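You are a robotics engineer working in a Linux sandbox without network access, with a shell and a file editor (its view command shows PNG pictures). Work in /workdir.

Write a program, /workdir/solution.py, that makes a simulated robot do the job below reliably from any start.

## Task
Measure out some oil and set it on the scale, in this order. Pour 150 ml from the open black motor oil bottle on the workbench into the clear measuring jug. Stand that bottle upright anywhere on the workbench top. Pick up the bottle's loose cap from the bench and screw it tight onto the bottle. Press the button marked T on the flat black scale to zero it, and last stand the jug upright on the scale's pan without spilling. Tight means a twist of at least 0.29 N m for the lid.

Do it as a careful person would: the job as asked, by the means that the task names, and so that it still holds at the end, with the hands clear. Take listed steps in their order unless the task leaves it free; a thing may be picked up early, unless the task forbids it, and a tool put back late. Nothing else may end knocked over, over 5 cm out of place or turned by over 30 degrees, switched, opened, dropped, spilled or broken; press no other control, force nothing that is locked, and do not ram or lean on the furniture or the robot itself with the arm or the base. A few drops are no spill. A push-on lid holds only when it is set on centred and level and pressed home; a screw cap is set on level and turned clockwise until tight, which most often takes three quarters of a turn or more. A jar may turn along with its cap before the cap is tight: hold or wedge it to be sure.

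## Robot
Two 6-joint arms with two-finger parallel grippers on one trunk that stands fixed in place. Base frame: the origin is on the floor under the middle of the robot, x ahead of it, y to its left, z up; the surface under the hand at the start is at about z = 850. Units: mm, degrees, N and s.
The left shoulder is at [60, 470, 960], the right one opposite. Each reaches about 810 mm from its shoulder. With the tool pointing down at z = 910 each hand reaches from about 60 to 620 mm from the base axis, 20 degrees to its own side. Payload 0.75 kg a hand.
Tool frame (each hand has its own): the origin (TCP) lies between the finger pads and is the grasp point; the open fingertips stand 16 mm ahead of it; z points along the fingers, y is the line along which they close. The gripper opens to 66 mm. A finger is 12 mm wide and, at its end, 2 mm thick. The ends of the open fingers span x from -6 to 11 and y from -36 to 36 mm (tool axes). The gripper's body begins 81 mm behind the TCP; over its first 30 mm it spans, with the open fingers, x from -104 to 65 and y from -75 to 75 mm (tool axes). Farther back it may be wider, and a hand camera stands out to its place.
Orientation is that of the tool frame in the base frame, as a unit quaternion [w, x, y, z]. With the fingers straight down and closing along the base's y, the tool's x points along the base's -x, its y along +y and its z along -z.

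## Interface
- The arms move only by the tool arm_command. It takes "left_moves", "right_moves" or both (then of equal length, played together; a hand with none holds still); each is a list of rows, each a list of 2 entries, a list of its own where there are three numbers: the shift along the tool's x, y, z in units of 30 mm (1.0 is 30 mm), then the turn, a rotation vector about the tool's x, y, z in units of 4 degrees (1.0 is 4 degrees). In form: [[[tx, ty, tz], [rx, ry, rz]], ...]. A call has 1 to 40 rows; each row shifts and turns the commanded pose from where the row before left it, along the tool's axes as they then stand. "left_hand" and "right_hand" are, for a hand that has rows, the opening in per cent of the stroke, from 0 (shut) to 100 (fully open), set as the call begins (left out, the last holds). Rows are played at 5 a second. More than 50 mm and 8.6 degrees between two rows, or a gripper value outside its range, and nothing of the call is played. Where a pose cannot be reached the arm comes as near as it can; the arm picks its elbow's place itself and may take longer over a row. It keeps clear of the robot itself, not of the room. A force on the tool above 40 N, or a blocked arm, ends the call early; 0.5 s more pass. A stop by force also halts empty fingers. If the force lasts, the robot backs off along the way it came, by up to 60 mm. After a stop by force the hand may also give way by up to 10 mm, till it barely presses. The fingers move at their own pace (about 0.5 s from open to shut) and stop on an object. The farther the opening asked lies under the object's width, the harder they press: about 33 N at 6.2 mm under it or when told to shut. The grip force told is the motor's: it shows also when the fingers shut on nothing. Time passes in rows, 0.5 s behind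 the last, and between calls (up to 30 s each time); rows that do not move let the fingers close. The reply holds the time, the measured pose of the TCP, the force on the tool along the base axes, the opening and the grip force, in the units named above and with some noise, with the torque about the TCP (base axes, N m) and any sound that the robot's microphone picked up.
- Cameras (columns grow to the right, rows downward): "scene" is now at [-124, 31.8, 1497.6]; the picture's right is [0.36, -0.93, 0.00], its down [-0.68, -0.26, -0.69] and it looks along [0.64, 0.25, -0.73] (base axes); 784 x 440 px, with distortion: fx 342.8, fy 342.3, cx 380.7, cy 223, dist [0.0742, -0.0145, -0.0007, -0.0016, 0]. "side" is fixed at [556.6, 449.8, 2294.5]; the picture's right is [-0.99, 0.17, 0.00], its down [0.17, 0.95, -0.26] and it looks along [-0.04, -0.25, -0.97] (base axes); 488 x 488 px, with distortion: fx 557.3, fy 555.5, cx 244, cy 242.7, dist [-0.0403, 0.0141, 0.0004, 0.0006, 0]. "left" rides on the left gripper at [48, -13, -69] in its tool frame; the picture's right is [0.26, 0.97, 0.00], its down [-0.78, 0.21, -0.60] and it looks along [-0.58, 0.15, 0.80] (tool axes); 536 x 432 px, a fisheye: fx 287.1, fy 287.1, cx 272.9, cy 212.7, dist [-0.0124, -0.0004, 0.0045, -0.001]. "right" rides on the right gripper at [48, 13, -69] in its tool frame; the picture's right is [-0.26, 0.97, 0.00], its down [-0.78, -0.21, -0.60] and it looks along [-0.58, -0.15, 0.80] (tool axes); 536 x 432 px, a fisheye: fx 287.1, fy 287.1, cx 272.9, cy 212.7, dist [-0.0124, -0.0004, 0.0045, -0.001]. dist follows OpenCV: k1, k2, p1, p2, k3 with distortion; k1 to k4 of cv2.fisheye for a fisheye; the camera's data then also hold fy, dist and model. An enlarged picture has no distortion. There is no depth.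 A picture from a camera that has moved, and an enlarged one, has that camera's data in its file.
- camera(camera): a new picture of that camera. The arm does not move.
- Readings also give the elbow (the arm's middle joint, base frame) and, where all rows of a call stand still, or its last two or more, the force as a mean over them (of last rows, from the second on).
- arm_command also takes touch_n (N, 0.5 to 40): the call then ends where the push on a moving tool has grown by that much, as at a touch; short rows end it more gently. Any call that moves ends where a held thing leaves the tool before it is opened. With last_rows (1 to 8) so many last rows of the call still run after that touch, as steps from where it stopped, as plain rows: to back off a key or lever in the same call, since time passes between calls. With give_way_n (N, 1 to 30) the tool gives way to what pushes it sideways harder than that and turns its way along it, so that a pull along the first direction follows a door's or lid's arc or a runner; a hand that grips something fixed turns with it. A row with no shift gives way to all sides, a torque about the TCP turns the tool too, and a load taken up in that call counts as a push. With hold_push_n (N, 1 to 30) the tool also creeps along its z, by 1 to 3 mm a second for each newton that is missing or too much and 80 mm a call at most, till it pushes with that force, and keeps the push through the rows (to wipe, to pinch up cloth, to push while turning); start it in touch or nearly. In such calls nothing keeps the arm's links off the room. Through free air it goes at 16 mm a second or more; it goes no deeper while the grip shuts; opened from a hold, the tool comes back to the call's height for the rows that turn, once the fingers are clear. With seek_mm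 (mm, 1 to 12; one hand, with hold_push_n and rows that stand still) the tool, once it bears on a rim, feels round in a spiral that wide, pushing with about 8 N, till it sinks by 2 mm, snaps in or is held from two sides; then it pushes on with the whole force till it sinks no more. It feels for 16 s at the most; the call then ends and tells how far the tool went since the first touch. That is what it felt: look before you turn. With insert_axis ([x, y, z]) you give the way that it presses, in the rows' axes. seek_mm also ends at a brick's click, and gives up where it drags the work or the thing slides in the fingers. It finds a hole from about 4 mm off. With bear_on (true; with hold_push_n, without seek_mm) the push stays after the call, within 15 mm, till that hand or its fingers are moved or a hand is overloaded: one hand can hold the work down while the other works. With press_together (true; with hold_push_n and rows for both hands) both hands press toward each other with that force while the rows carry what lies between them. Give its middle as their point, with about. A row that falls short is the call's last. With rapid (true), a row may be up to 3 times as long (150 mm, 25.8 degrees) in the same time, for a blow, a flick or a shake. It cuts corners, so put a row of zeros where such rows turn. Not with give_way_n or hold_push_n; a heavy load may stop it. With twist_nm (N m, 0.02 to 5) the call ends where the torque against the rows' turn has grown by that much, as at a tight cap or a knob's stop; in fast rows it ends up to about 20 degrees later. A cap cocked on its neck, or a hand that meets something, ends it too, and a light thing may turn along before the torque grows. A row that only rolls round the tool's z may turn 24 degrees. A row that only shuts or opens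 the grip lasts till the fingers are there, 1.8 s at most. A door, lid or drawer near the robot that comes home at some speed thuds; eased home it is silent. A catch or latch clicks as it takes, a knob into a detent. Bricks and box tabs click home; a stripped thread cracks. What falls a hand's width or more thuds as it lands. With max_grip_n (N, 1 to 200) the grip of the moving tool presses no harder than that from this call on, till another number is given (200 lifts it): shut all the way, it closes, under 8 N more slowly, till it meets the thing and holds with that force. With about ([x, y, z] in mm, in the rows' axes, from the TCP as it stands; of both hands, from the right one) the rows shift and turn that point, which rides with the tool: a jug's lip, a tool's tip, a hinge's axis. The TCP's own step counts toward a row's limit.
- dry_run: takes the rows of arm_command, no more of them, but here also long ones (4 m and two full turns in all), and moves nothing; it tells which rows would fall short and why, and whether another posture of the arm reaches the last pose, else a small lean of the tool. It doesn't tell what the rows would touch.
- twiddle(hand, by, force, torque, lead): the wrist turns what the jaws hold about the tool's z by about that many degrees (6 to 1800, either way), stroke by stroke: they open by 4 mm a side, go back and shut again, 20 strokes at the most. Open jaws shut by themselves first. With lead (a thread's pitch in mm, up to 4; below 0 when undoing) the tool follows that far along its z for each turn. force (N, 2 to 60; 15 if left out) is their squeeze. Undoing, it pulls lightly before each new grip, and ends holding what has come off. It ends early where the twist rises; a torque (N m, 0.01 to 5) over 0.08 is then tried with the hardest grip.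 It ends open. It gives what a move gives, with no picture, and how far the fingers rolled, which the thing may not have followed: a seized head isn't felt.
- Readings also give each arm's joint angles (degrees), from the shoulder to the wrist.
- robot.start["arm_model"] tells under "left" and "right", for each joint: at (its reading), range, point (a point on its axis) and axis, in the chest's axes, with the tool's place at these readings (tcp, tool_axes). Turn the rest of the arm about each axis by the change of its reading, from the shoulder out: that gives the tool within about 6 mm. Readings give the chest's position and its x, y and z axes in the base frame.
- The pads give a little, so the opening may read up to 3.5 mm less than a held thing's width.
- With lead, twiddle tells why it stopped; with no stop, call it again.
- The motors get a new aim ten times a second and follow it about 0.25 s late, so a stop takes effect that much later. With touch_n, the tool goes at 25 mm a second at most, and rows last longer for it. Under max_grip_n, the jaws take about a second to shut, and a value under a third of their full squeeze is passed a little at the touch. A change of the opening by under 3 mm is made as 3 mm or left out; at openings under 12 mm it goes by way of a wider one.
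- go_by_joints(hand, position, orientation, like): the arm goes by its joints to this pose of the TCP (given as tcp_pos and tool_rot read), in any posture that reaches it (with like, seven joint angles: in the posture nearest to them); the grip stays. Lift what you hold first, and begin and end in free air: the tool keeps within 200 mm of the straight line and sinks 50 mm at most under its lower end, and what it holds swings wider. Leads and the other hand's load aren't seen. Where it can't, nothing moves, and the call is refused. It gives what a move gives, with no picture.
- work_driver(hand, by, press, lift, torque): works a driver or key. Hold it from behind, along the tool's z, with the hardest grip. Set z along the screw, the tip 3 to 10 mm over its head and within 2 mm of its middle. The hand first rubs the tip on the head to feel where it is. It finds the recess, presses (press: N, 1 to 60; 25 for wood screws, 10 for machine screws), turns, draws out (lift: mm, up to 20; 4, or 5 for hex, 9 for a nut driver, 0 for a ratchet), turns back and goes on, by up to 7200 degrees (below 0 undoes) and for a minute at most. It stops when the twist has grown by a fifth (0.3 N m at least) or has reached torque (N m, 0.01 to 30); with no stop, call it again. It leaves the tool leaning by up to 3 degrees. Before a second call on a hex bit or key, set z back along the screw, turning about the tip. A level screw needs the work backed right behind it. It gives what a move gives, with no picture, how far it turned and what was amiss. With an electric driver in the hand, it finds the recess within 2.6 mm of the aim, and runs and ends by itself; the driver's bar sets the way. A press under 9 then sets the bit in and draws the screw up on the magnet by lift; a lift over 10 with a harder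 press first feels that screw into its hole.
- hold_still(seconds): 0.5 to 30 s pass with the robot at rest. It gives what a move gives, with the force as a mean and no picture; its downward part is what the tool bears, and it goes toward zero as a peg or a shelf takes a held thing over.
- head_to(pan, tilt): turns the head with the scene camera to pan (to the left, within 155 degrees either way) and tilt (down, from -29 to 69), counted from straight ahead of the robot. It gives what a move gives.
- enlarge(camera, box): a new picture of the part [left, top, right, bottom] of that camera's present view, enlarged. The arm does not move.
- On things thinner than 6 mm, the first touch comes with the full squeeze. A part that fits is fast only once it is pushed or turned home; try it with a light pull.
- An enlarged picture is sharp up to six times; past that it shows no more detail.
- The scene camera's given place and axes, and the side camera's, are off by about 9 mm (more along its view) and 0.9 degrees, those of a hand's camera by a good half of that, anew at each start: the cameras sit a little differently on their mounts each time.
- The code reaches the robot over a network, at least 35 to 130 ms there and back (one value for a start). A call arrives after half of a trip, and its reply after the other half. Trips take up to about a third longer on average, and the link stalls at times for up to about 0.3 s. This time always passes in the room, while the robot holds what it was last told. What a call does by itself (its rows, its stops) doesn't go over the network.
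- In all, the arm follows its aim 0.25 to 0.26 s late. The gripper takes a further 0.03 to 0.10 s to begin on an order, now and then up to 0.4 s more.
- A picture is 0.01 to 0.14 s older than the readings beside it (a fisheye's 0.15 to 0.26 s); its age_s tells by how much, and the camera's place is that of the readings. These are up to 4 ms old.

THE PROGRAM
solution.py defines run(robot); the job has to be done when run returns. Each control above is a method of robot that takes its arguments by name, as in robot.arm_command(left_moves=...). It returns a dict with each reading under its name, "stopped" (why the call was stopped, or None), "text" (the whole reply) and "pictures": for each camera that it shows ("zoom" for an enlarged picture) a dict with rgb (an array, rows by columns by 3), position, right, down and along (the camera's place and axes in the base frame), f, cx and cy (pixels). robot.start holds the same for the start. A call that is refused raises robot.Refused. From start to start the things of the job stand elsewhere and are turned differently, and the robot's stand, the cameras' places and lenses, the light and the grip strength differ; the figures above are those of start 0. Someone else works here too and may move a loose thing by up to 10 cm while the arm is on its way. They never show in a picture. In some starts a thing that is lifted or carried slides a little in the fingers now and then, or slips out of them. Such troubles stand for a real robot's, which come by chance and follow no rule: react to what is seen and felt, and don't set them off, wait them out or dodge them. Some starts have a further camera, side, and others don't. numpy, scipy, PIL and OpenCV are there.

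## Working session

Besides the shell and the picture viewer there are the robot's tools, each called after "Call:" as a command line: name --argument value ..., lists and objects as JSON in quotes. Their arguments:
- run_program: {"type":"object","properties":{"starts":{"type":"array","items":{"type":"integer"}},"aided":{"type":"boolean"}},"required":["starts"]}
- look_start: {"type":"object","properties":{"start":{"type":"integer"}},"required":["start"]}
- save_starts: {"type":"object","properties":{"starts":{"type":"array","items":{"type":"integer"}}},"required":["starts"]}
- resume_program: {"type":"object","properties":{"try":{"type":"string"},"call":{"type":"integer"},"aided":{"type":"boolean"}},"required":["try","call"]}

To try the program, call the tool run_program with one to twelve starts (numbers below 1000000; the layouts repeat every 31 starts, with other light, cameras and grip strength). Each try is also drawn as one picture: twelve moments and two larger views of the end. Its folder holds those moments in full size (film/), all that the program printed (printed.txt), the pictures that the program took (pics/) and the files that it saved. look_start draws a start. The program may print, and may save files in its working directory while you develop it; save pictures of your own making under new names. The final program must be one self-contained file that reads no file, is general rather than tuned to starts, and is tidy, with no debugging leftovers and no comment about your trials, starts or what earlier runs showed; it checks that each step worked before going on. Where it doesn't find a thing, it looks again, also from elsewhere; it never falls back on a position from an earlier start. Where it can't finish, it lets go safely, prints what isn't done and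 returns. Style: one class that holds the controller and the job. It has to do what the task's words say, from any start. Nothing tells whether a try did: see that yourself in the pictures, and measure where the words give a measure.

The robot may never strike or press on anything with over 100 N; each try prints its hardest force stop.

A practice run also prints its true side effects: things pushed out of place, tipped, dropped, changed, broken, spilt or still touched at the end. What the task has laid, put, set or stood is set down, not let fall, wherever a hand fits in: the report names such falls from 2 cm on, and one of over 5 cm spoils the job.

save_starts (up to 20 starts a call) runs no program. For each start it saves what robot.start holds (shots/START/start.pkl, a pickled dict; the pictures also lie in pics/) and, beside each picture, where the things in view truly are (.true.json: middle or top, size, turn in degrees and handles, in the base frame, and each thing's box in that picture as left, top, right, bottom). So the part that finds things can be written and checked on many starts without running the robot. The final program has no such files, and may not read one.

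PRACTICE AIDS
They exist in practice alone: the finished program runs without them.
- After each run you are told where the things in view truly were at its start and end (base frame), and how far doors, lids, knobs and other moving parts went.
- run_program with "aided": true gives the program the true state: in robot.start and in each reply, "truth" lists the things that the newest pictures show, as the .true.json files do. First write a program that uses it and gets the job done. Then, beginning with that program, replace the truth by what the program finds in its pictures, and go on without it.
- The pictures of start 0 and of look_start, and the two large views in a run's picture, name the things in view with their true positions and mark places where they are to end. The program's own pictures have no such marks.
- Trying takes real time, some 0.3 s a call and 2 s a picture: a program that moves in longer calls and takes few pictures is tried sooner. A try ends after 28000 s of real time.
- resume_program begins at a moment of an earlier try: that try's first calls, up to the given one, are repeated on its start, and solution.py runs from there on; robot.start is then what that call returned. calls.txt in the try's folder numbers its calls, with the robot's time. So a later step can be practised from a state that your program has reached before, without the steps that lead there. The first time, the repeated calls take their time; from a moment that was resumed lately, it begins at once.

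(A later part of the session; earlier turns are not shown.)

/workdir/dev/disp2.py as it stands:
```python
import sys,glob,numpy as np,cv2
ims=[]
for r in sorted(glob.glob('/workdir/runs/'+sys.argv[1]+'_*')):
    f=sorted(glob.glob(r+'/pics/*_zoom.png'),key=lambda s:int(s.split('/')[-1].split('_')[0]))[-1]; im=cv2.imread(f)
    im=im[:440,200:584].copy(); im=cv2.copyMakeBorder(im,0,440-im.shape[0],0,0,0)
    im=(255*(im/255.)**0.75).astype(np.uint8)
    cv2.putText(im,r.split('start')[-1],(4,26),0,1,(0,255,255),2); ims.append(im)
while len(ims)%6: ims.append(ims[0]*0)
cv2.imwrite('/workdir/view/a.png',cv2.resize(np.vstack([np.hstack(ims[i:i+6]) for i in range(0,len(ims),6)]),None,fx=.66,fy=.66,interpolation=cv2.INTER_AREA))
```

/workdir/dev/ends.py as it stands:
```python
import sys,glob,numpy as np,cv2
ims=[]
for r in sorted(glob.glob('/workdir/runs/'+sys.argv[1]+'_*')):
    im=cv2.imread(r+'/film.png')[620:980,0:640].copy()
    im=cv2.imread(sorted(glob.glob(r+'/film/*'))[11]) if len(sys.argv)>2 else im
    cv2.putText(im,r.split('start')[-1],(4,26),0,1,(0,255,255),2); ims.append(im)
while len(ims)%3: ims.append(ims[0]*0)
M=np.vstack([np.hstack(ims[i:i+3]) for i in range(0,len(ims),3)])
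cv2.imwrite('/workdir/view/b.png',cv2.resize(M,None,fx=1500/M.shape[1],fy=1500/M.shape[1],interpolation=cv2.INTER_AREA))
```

View /workdir/view/a.png

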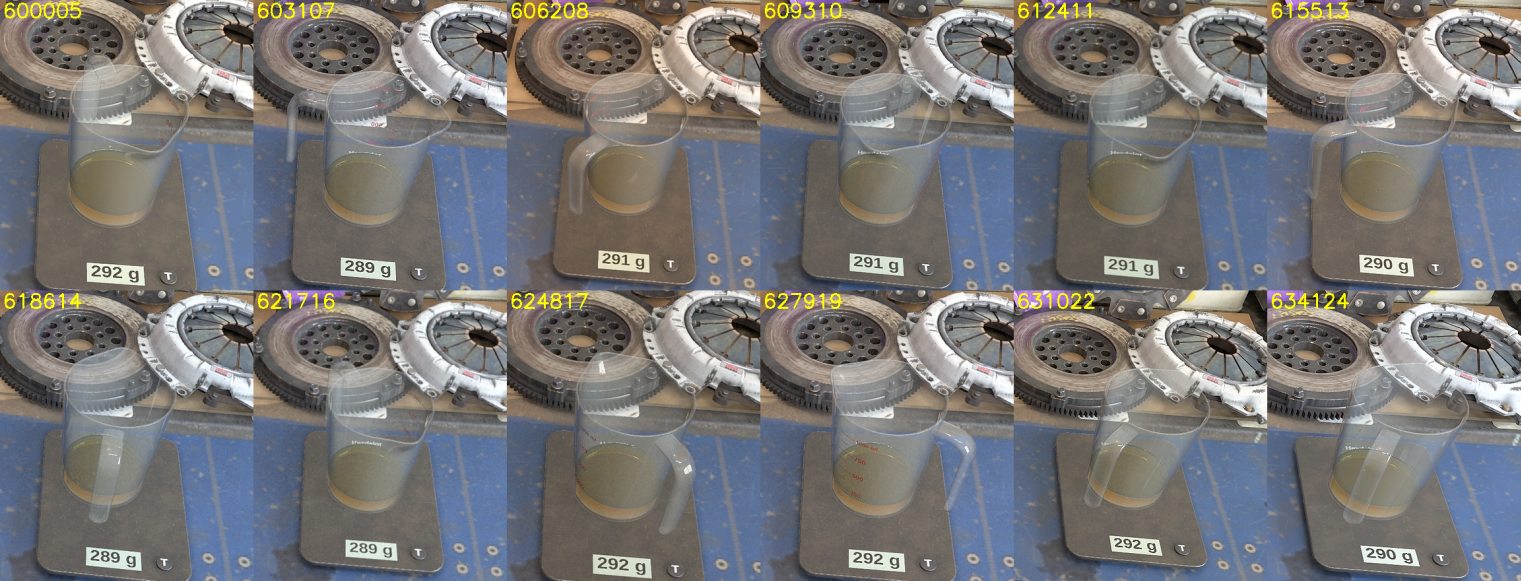

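View /workdir/view/b.png

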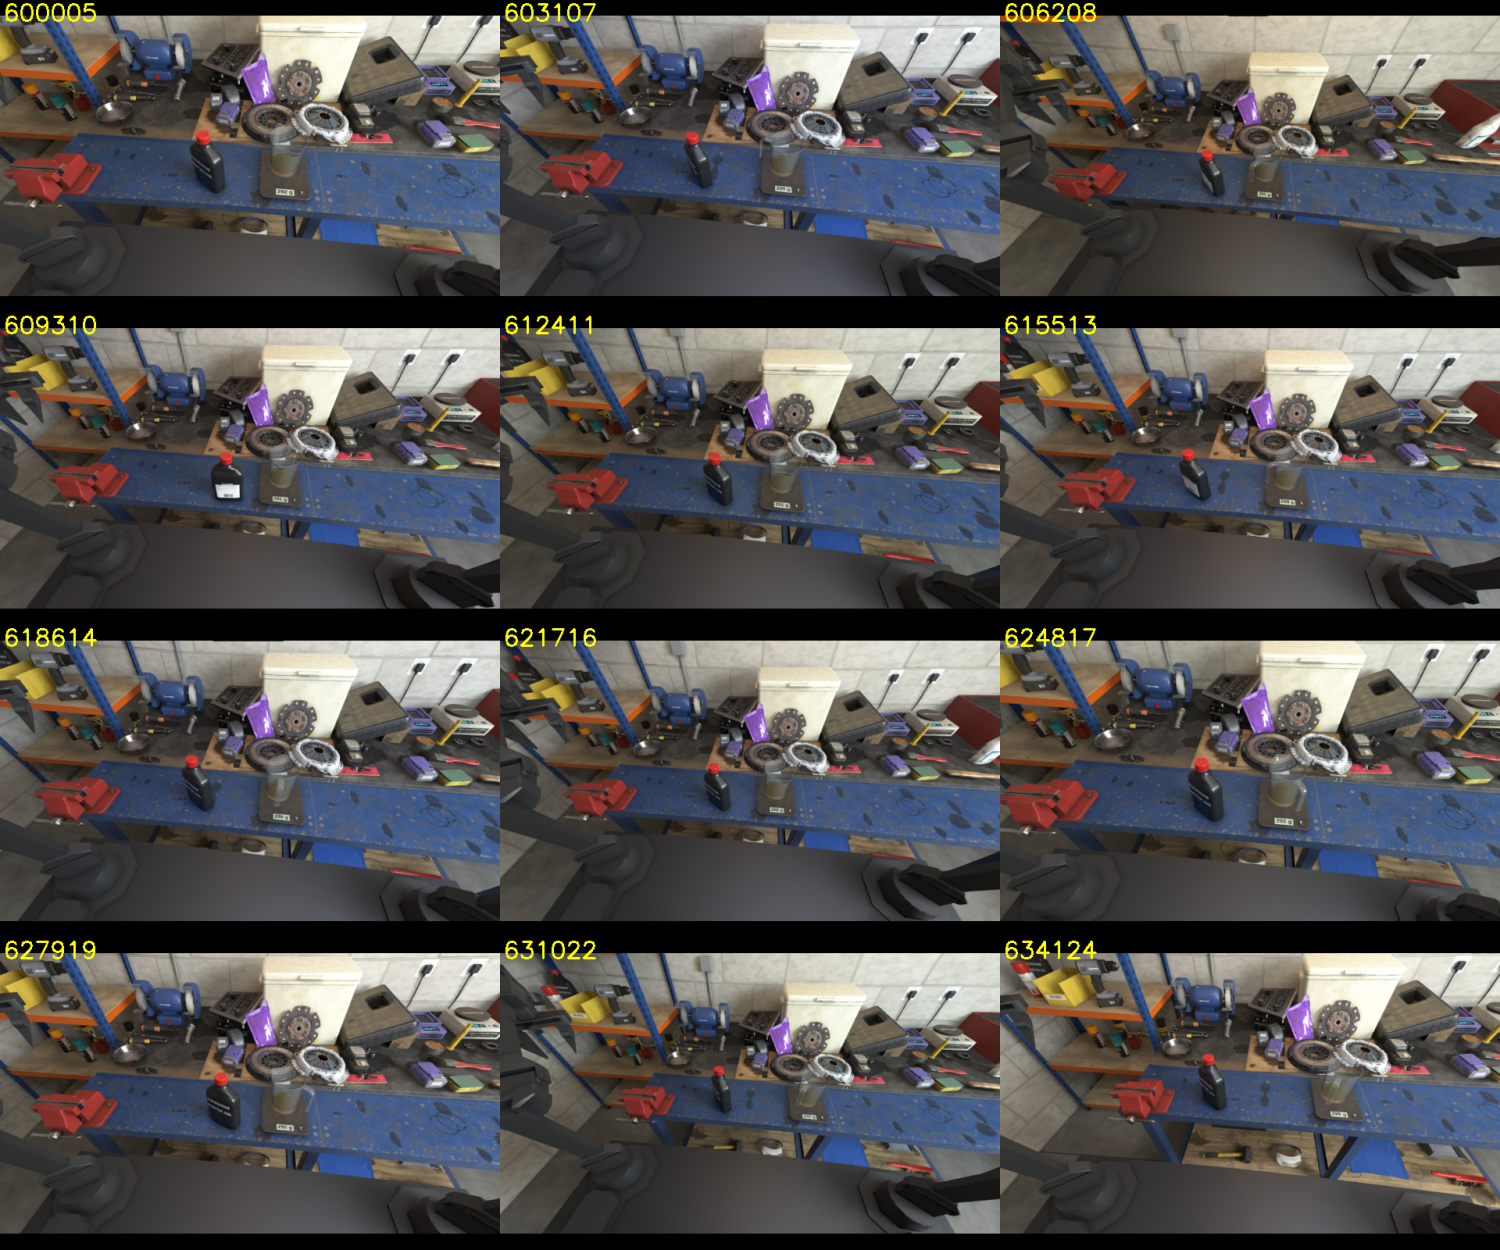

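Call:
run_program --starts '[700031,703133,706234,709336,712437,715539,718640]'

```text
start 700031: the program ran to its end; ended at 696 s after 546 calls; force stops 0; side effects: none; picture: runs/054_start700031/film.png
truly, at the start (base frame, mm): motor oil bottle middle [425.0, 255.0, 961.0], turned 127.0 degrees; measuring jug middle [439.0, -72.0, 922.0], turned -6.0 degrees; parts scale tare button middle [414.0, -345.0, 869.0], slid to -0.0 (shut 0.0, open 2.0); parts scale pan top [518.0, -290.0, 868.0], turned -90.0 degrees; vice jaw middle [370.0, 460.0, 920.0], slid to 0.0 (shut 0.0, open 80.0); vice screw bar middle [295.0, 460.0, 896.0], turned to 0.0 degrees (shut 0.0, open 200.0); parts scale middle [500.0, -290.0, 859.0], turned -90.0 degrees
truly, at the end (base frame, mm): motor oil bottle middle [443.0, 207.0, 961.0], turned -134.0 degrees; measuring jug middle [530.0, -295.0, 940.0], turned -32.0 degrees; workbench top top [880.0, -420.0, 850.0], turned -90.0 degrees; parts scale tare button middle [414.0, -345.0, 869.0], slid to -0.0 (shut 0.0, open 2.0); parts scale pan top [518.0, -290.0, 868.0], turned -90.0 degrees; vice jaw middle [370.0, 460.0, 920.0], slid to 0.0 (shut 0.0, open 80.0); vice screw bar middle [295.0, 460.0, 896.0], turned to 0.0 degrees (shut 0.0, open 200.0)
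truly, parts that move: parts scale tare button slides from 0 (shut) to 2 (open) mm: -0 at the start, -0 to 2 on the way, -0 at the end; vice jaw slides from 0 (shut) to 80 (open) mm: 0 at the start, 0 to 0 on the way, 0 at the end; vice screw bar turns from 0 (shut) to 200 (open) degrees: 0 at the start, 0 to 0 on the way, 0 at the end; black card end turns from 0 (shut) to 150 (open) degrees: 0 at the start, 0 to 0 on the way, 0 at the end; purple battery pack release button slides from 0 (shut) to 3 (open) mm: -0 at the start, -0 to -0 on the way, -0 at the end; terminal clamp bolt turns from 0 (shut) to 720 (open) degrees: -0 at the start, -0 to -0 on the way, -0 at the end; round cream release button slides from 0 (shut) to 4 (open) mm: -0 at the start, -0 to -0 on the way, -0 at the end; black card end turns from 0 (shut) to 150 (open) degrees: 0 at the start, 0 to 0 on the way, 0 at the end
Mishap: the bottle slipped from the hand.
Poured about 148 ml.
Mishap: the bottle leaves the right hand too little room.
Mishap: the bottle leaves the right hand too little room.
Mishap: the bottle slipped from the hand.
The job is done.

start 703133: the program ran to its end; ended at 619 s after 471 calls; force stops 0; side effects: none; picture: runs/054_start703133/film.png
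truly, at the start (base frame, mm): motor oil bottle middle [485.0, 337.0, 961.0], turned -137.0 degrees; measuring jug middle [333.0, 105.0, 922.0], turned 0.0 degrees; parts scale tare button middle [314.0, -145.0, 869.0], slid to -0.0 (shut 0.0, open 2.0); parts scale pan top [418.0, -90.0, 868.0], turned -90.0 degrees; lid middle [350.0, 270.0, 861.0], turned -90.0 degrees; plastic tag middle [581.0, -319.0, 851.0], turned -90.0 degrees; terminal clamp bolt middle [631.0, -438.0, 861.0], turned to -0.0 degrees (shut 0.0, open 720.0); battery terminal clamp middle [632.0, -458.0, 859.0], turned -98.0 degrees; red box flap middle [627.0, -440.0, 851.0], turned -90.0 degrees
truly, at the end (base frame, mm): motor oil bottle middle [329.0, 104.0, 961.0], turned 79.0 degrees; measuring jug middle [433.0, -76.0, 940.0], turned 42.0 degrees; workbench top top [780.0, -220.0, 850.0], turned -90.0 degrees; parts scale tare button middle [314.0, -145.0, 869.0], slid to -0.0 (shut 0.0, open 2.0); parts scale pan top [418.0, -90.0, 868.0], turned -90.0 degrees; vice jaw middle [270.0, 660.0, 920.0], slid to 0.0 (shut 0.0, open 80.0); vice screw bar middle [195.0, 660.0, 896.0], turned to 0.0 degrees (shut 0.0, open 200.0); spare purple pack release button middle [603.0, -702.0, 892.0], slid to -0.0 (shut 0.0, open 3.0)
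truly, parts that move: parts scale tare button slides from 0 (shut) to 2 (open) mm: -0 at the start, -0 to 2 on the way, -0 at the end; terminal clamp bolt turns from 0 (shut) to 720 (open) degrees: -0 at the start, -0 to -0 on the way, -0 at the end; vice jaw slides from 0 (shut) to 80 (open) mm: 0 at the start, 0 to 0 on the way, 0 at the end; vice screw bar turns from 0 (shut) to 200 (open) degrees: 0 at the start, 0 to 0 on the way, 0 at the end; black card end turns from 0 (shut) to 150 (open) degrees: 0 at the start, 0 to 0 on the way, 0 at the end; purple battery pack release button slides from 0 (shut) to 3 (open) mm: -0 at the start, -0 to -0 on the way, -0 at the end; black card end turns from 0 (shut) to 150 (open) degrees: 0 at the start, 0 to 0 on the way, 0 at the end; black card end turns from 0 (shut) to 150 (open) degrees: 0 at the start, 0 to 0 on the way, 0 at the end
Mishap: the bottle slipped from the hand.
Poured about 152 ml.
The job is done.

start 706234: the program ran to its end; ended at 518 s after 389 calls; force stops 0; side effects: none; picture: runs/054_start706234/film.png
truly, at the start (base frame, mm): motor oil bottle middle [465.0, 349.0, 961.0], turned 136.0 degrees; measuring jug middle [459.0, 16.0, 922.0], turned 65.0 degrees; workbench top top [880.0, -320.0, 850.0], turned -90.0 degrees; parts scale tare button middle [414.0, -245.0, 869.0], slid to -0.0 (shut 0.0, open 2.0); parts scale pan top [518.0, -190.0, 868.0], turned -90.0 degrees; lid middle [450.0, 170.0, 861.0], turned -90.0 degrees
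truly, at the end (base frame, mm): motor oil bottle middle [440.0, 211.0, 961.0], turned -133.0 degrees; measuring jug middle [529.0, -178.0, 940.0], turned 47.0 degrees; workbench top top [880.0, -320.0, 850.0], turned -90.0 degrees; parts scale tare button middle [414.0, -245.0, 869.0], slid to -0.0 (shut 0.0, open 2.0); parts scale pan top [518.0, -190.0, 868.0], turned -90.0 degrees; vice jaw middle [370.0, 560.0, 920.0], slid to 0.0 (shut 0.0, open 80.0); vice screw bar middle [295.0, 560.0, 896.0], turned to 0.0 degrees (shut 0.0, open 200.0)
truly, parts that move: parts scale tare button slides from 0 (shut) to 2 (open) mm: -0 at the start, -0 to 2 on the way, -0 at the end; vice jaw slides from 0 (shut) to 80 (open) mm: 0 at the start, 0 to 0 on the way, 0 at the end; vice screw bar turns from 0 (shut) to 200 (open) degrees: 0 at the start, 0 to 0 on the way, 0 at the end; purple battery pack release button slides from 0 (shut) to 3 (open) mm: -0 at the start, -0 to -0 on the way, -0 at the end; terminal clamp bolt turns from 0 (shut) to 720 (open) degrees: -0 at the start, -0 to -0 on the way, -0 at the end; round cream release button slides from 0 (shut) to 4 (open) mm: -0 at the start, -0 to -0 on the way, -0 at the end; black card end turns from 0 (shut) to 150 (open) degrees: 0 at the start, 0 to 0 on the way, 0 at the end; black card end turns from 0 (shut) to 150 (open) degrees: 0 at the start, 0 to 0 on the way, 0 at the end
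Poured about 147 ml.
The job is done.

start 709336: the program ran to its end; ended at 674 s after 491 calls; force stops 2, the hardest at 40 N; side effects: none; picture: runs/054_start709336/film.png
truly, at the start (base frame, mm): motor oil bottle middle [441.0, 539.0, 961.0], turned -35.0 degrees; measuring jug middle [313.0, 206.0, 922.0], turned 169.0 degrees; parts scale tare button middle [264.0, -95.0, 869.0], slid to -0.0 (shut 0.0, open 2.0); parts scale pan top [368.0, -40.0, 868.0], turned -90.0 degrees; lid middle [300.0, 320.0, 861.0], turned -90.0 degrees; spare purple pack release button middle [553.0, -652.0, 892.0], slid to -0.0 (shut 0.0, open 3.0); battery terminal clamp middle [582.0, -408.0, 859.0], turned -98.0 degrees; terminal clamp bolt middle [581.0, -388.0, 861.0], turned to -0.0 degrees (shut 0.0, open 720.0); red box flap middle [577.0, -390.0, 851.0], turned -90.0 degrees; round cream release button middle [624.0, -386.0, 900.0], slid to -0.0 (shut 0.0, open 4.0); plastic tag middle [531.0, -269.0, 851.0], turned -90.0 degrees
truly, at the end (base frame, mm): motor oil bottle middle [316.0, 143.0, 961.0], turned 67.0 degrees; measuring jug middle [355.0, -36.0, 940.0], turned 161.0 degrees; workbench top top [730.0, -170.0, 850.0], turned -90.0 degrees; parts scale tare button middle [264.0, -95.0, 869.0], slid to -0.0 (shut 0.0, open 2.0); parts scale pan top [368.0, -40.0, 868.0], turned -90.0 degrees; vice jaw middle [220.0, 710.0, 920.0], slid to 0.0 (shut 0.0, open 80.0); vice screw bar middle [145.0, 710.0, 896.0], turned to 0.0 degrees (shut 0.0, open 200.0); spare purple pack release button middle [553.0, -652.0, 892.0], slid to -0.0 (shut 0.0, open 3.0); spare cover bolt middle [530.0, 590.0, 863.0], turned -90.0 degrees
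truly, parts that move: parts scale tare button slides from 0 (shut) to 2 (open) mm: -0 at the start, -0 to 2 on the way, -0 at the end; spare purple pack release button slides from 0 (shut) to 3 (open) mm: -0 at the start, -0 to -0 on the way, -0 at the end; terminal clamp bolt turns from 0 (shut) to 720 (open) degrees: -0 at the start, -0 to -0 on the way, -0 at the end; round cream release button slides from 0 (shut) to 4 (open) mm: -0 at the start, -0 to -0 on the way, -0 at the end; vice jaw slides from 0 (shut) to 80 (open) mm: 0 at the start, 0 to 0 on the way, 0 at the end; vice screw bar turns from 0 (shut) to 200 (open) degrees: 0 at the start, 0 to 0 on the way, 0 at the end; purple battery pack release button slides from 0 (shut) to 3 (open) mm: -0 at the start, -0 to -0 on the way, -0 at the end; black card end turns from 0 (shut) to 150 (open) degrees: 0 at the start, 0 to 0 on the way, 0 at the end
Poured about 149 ml.
The job is done.

start 712437: the program ran to its end; ended at 643 s after 463 calls; force stops 0; side effects: none; picture: runs/054_start712437/film.png
truly, at the start (base frame, mm): motor oil bottle middle [461.0, 410.0, 961.0], turned -52.0 degrees; measuring jug middle [457.0, 62.0, 922.0], turned -105.0 degrees; workbench top top [780.0, -270.0, 850.0], turned -90.0 degrees; parts scale tare button middle [314.0, -195.0, 869.0], slid to -0.0 (shut 0.0, open 2.0); parts scale pan top [418.0, -140.0, 868.0], turned -90.0 degrees; lid middle [350.0, 220.0, 861.0], turned -90.0 degrees; plastic tag middle [581.0, -369.0, 851.0], turned -90.0 degrees; terminal clamp bolt middle [631.0, -488.0, 861.0], turned to -0.0 degrees (shut 0.0, open 720.0); battery terminal clamp middle [632.0, -508.0, 859.0], turned -98.0 degrees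; red box flap middle [627.0, -490.0, 851.0], turned -90.0 degrees
truly, at the end (base frame, mm): motor oil bottle middle [389.0, 209.0, 961.0], turned 33.0 degrees; measuring jug middle [418.0, -150.0, 940.0], turned -107.0 degrees; workbench top top [780.0, -270.0, 850.0], turned -90.0 degrees; parts scale tare button middle [314.0, -195.0, 869.0], slid to -0.0 (shut 0.0, open 2.0); parts scale pan top [418.0, -140.0, 868.0], turned -90.0 degrees; vice jaw middle [270.0, 610.0, 920.0], slid to 0.0 (shut 0.0, open 80.0); vice screw bar middle [195.0, 610.0, 896.0], turned to 0.0 degrees (shut 0.0, open 200.0); lid middle [389.0, 209.0, 1066.0], turned -158.0 degrees
truly, parts that move: parts scale tare button slides from 0 (shut) to 2 (open) mm: -0 at the start, -0 to 2 on the way, -0 at the end; terminal clamp bolt turns from 0 (shut) to 720 (open) degrees: -0 at the start, -0 to -0 on the way, -0 at the end; vice jaw slides from 0 (shut) to 80 (open) mm: 0 at the start, 0 to 0 on the way, 0 at the end; vice screw bar turns from 0 (shut) to 200 (open) degrees: 0 at the start, 0 to 0 on the way, 0 at the end; purple battery pack release button slides from 0 (shut) to 3 (open) mm: -0 at the start, -0 to -0 on the way, -0 at the end; black card end turns from 0 (shut) to 150 (open) degrees: 0 at the start, 0 to 0 on the way, 0 at the end; black card end turns from 0 (shut) to 150 (open) degrees: 0 at the start, 0 to 0 on the way, 0 at the end; black card end turns from 0 (shut) to 150 (open) degrees: 0 at the start, 0 to 0 on the way, 0 at the end
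Poured about 153 ml.
Mishap: the bottle slipped from the hand.
The job is done.

start 715539: the program ran to its end; ended at 625 s after 451 calls; force stops 0; side effects: none; picture: runs/054_start715539/film.png
truly, at the start (base frame, mm): motor oil bottle middle [436.0, 271.0, 961.0], turned 127.0 degrees; measuring jug middle [426.0, -25.0, 922.0], turned -178.0 degrees; parts scale tare button middle [414.0, -345.0, 869.0], slid to -0.0 (shut 0.0, open 2.0); parts scale pan top [518.0, -290.0, 868.0], turned -90.0 degrees; vice jaw middle [370.0, 460.0, 920.0], slid to 0.0 (shut 0.0, open 80.0); vice screw bar middle [295.0, 460.0, 896.0], turned to 0.0 degrees (shut 0.0, open 200.0); parts scale middle [500.0, -290.0, 859.0], turned -90.0 degrees
truly, at the end (base frame, mm): motor oil bottle middle [439.0, 221.0, 961.0], turned -103.0 degrees; measuring jug middle [506.0, -280.0, 940.0], turned 161.0 degrees; workbench top top [880.0, -420.0, 850.0], turned -90.0 degrees; parts scale tare button middle [414.0, -345.0, 869.0], slid to -0.0 (shut 0.0, open 2.0); parts scale pan top [518.0, -290.0, 868.0], turned -90.0 degrees; vice jaw middle [370.0, 460.0, 920.0], slid to 0.0 (shut 0.0, open 80.0); vice screw bar middle [295.0, 460.0, 896.0], turned to 0.0 degrees (shut 0.0, open 200.0)
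truly, parts that move: parts scale tare button slides from 0 (shut) to 2 (open) mm: -0 at the start, -0 to 2 on the way, -0 at the end; vice jaw slides from 0 (shut) to 80 (open) mm: 0 at the start, 0 to 0 on the way, 0 at the end; vice screw bar turns from 0 (shut) to 200 (open) degrees: 0 at the start, 0 to 0 on the way, 0 at the end; black card end turns from 0 (shut) to 150 (open) degrees: 0 at the start, 0 to 0 on the way, 0 at the end; purple battery pack release button slides from 0 (shut) to 3 (open) mm: -0 at the start, -0 to -0 on the way, -0 at the end; terminal clamp bolt turns from 0 (shut) to 720 (open) degrees: -0 at the start, -0 to -0 on the way, -0 at the end; round cream release button slides from 0 (shut) to 4 (open) mm: -0 at the start, -0 to -0 on the way, -0 at the end; black card end turns from 0 (shut) to 150 (open) degrees: 0 at the start, 0 to 0 on the way, 0 at the end
Mishap: the bottle slipped from the hand.
Poured about 149 ml.
The job is done.

start 718640: the program ran to its end; ended at 582 s after 448 calls; force stops 0; side effects: none; picture: runs/054_start718640/film.png
truly, at the start (base frame, mm): motor oil bottle middle [392.0, 395.0, 961.0], turned 159.0 degrees; measuring jug middle [401.0, 133.0, 922.0], turned -48.0 degrees; parts scale tare button middle [314.0, -145.0, 869.0], slid to -0.0 (shut 0.0, open 2.0); parts scale pan top [418.0, -90.0, 868.0], turned -90.0 degrees; lid middle [350.0, 270.0, 861.0], turned -90.0 degrees; plastic tag middle [581.0, -319.0, 851.0], turned -90.0 degrees; terminal clamp bolt middle [631.0, -438.0, 861.0], turned to -0.0 degrees (shut 0.0, open 720.0); battery terminal clamp middle [632.0, -458.0, 859.0], turned -98.0 degrees; red box flap middle [627.0, -440.0, 851.0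], turned -90.0 degrees
truly, at the end (base frame, mm): motor oil bottle middle [349.0, 141.0, 961.0], turned -129.0 degrees; measuring jug middle [429.0, -104.0, 940.0], turned -56.0 degrees; workbench top top [780.0, -220.0, 850.0], turned -90.0 degrees; parts scale tare button middle [314.0, -145.0, 869.0], slid to -0.0 (shut 0.0, open 2.0); parts scale pan top [418.0, -90.0, 868.0], turned -90.0 degrees; vice jaw middle [270.0, 660.0, 920.0], slid to 0.0 (shut 0.0, open 80.0); vice screw bar middle [195.0, 660.0, 896.0], turned to 0.0 degrees (shut 0.0, open 200.0)
truly, parts that move: parts scale tare button slides from 0 (shut) to 2 (open) mm: -0 at the start, -0 to 2 on the way, -0 at the end; terminal clamp bolt turns from 0 (shut) to 720 (open) degrees: -0 at the start, -0 to -0 on the way, -0 at the end; vice jaw slides from 0 (shut) to 80 (open) mm: 0 at the start, 0 to 0 on the way, 0 at the end; vice screw bar turns from 0 (shut) to 200 (open) degrees: 0 at the start, 0 to 0 on the way, 0 at the end; black card end turns from 0 (shut) to 150 (open) degrees: 0 at the start, 0 to 0 on the way, 0 at the end; purple battery pack release button slides from 0 (shut) to 3 (open) mm: -0 at the start, -0 to -0 on the way, -0 at the end; black card end turns from 0 (shut) to 150 (open) degrees: 0 at the start, 0 to 0 on the way, 0 at the end; black card end turns from 0 (shut) to 150 (open) degrees: 0 at the start, 0 to 0 on the way, 0 at the end
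Poured about 150 ml.
Mishap: the bottle slipped from the hand.
The job is done.
```

```bash
cd /workdir && python3 dev/disp2.py 054 && python3 dev/ends.py 054 x; ls view; cmp solution.py final_052.py && echo same; wc solution.py
```

```text
a.png
b.png
map.png
p13a.txt
p13b.txt
same
  2109  11869 100621 solution.py
```

View /workdir/view/a.png

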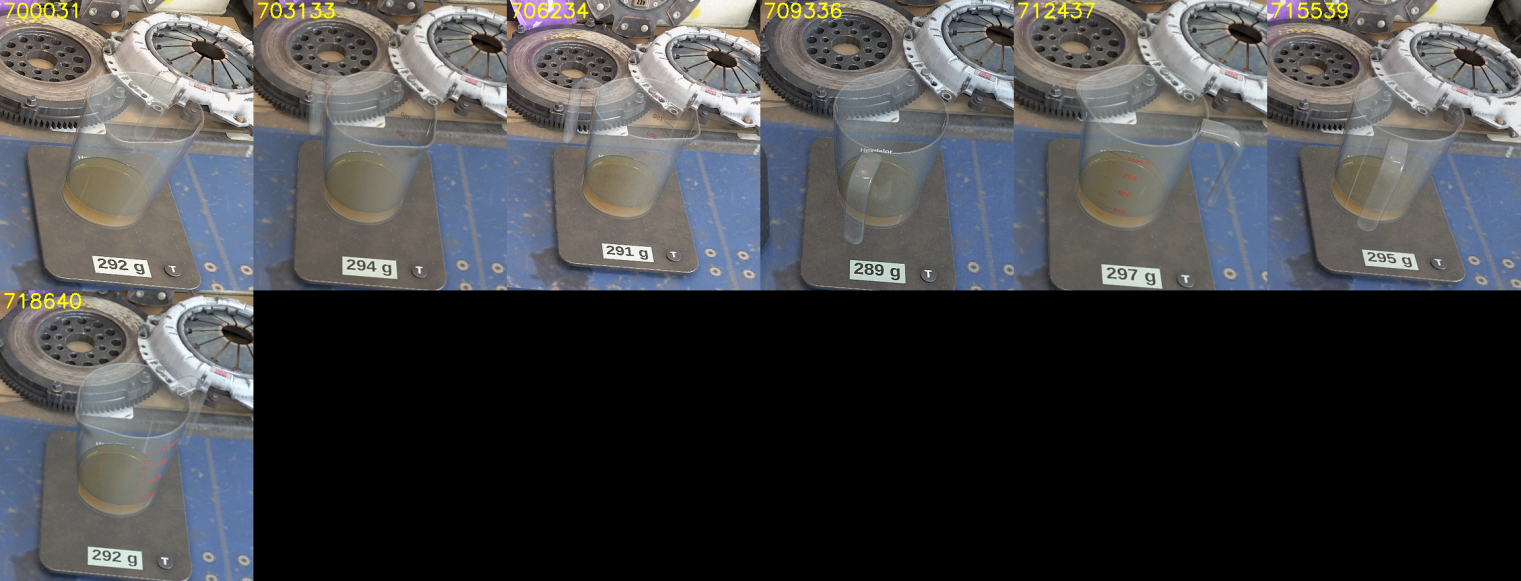

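View /workdir/view/b.png

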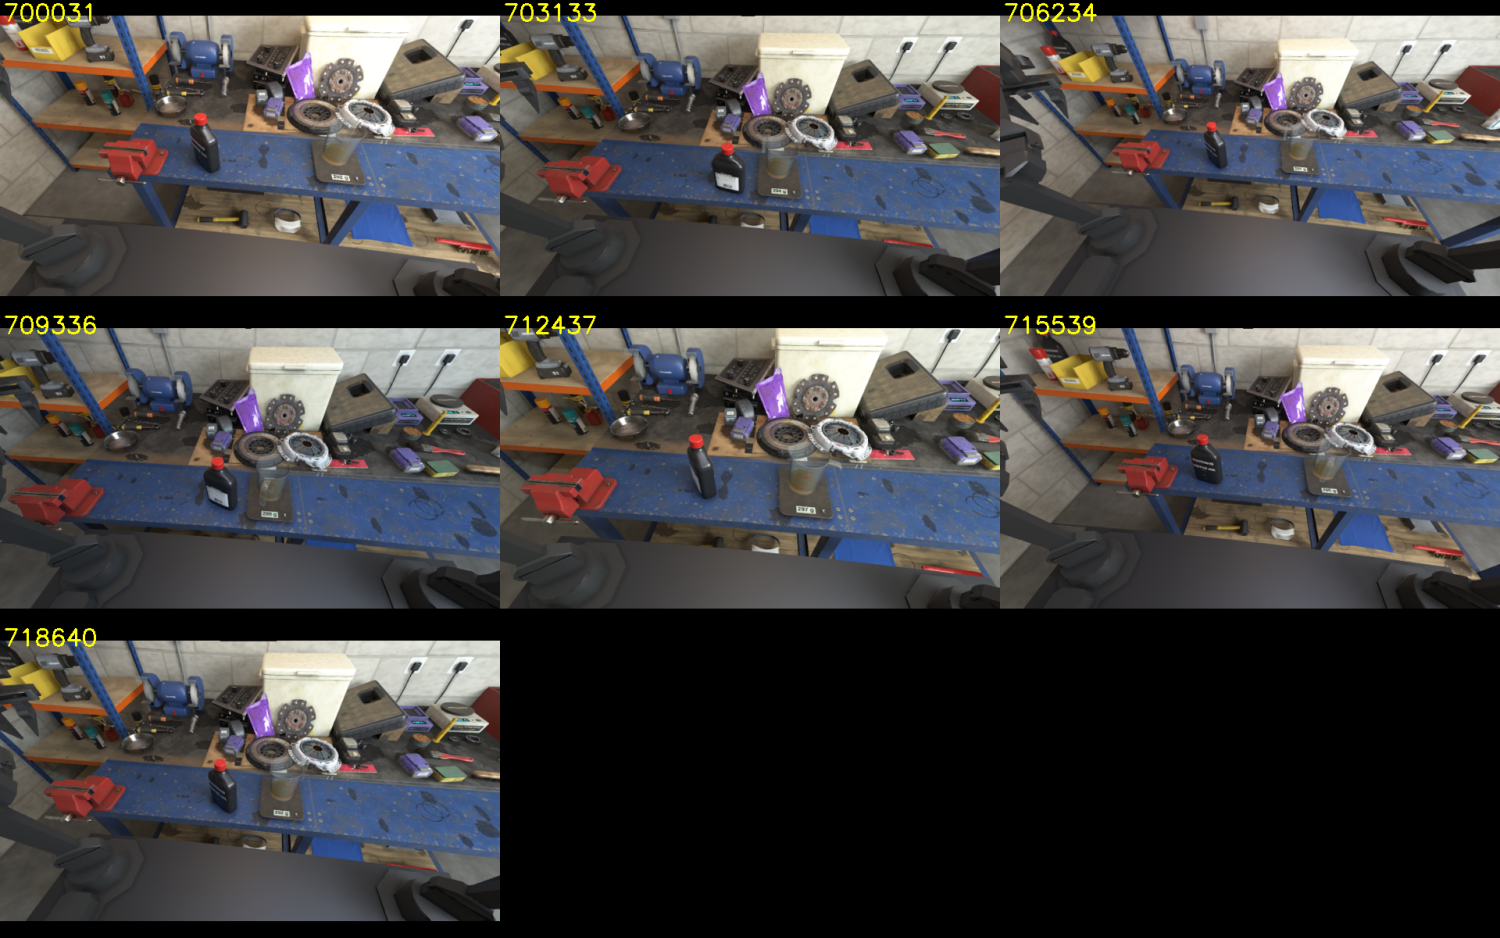

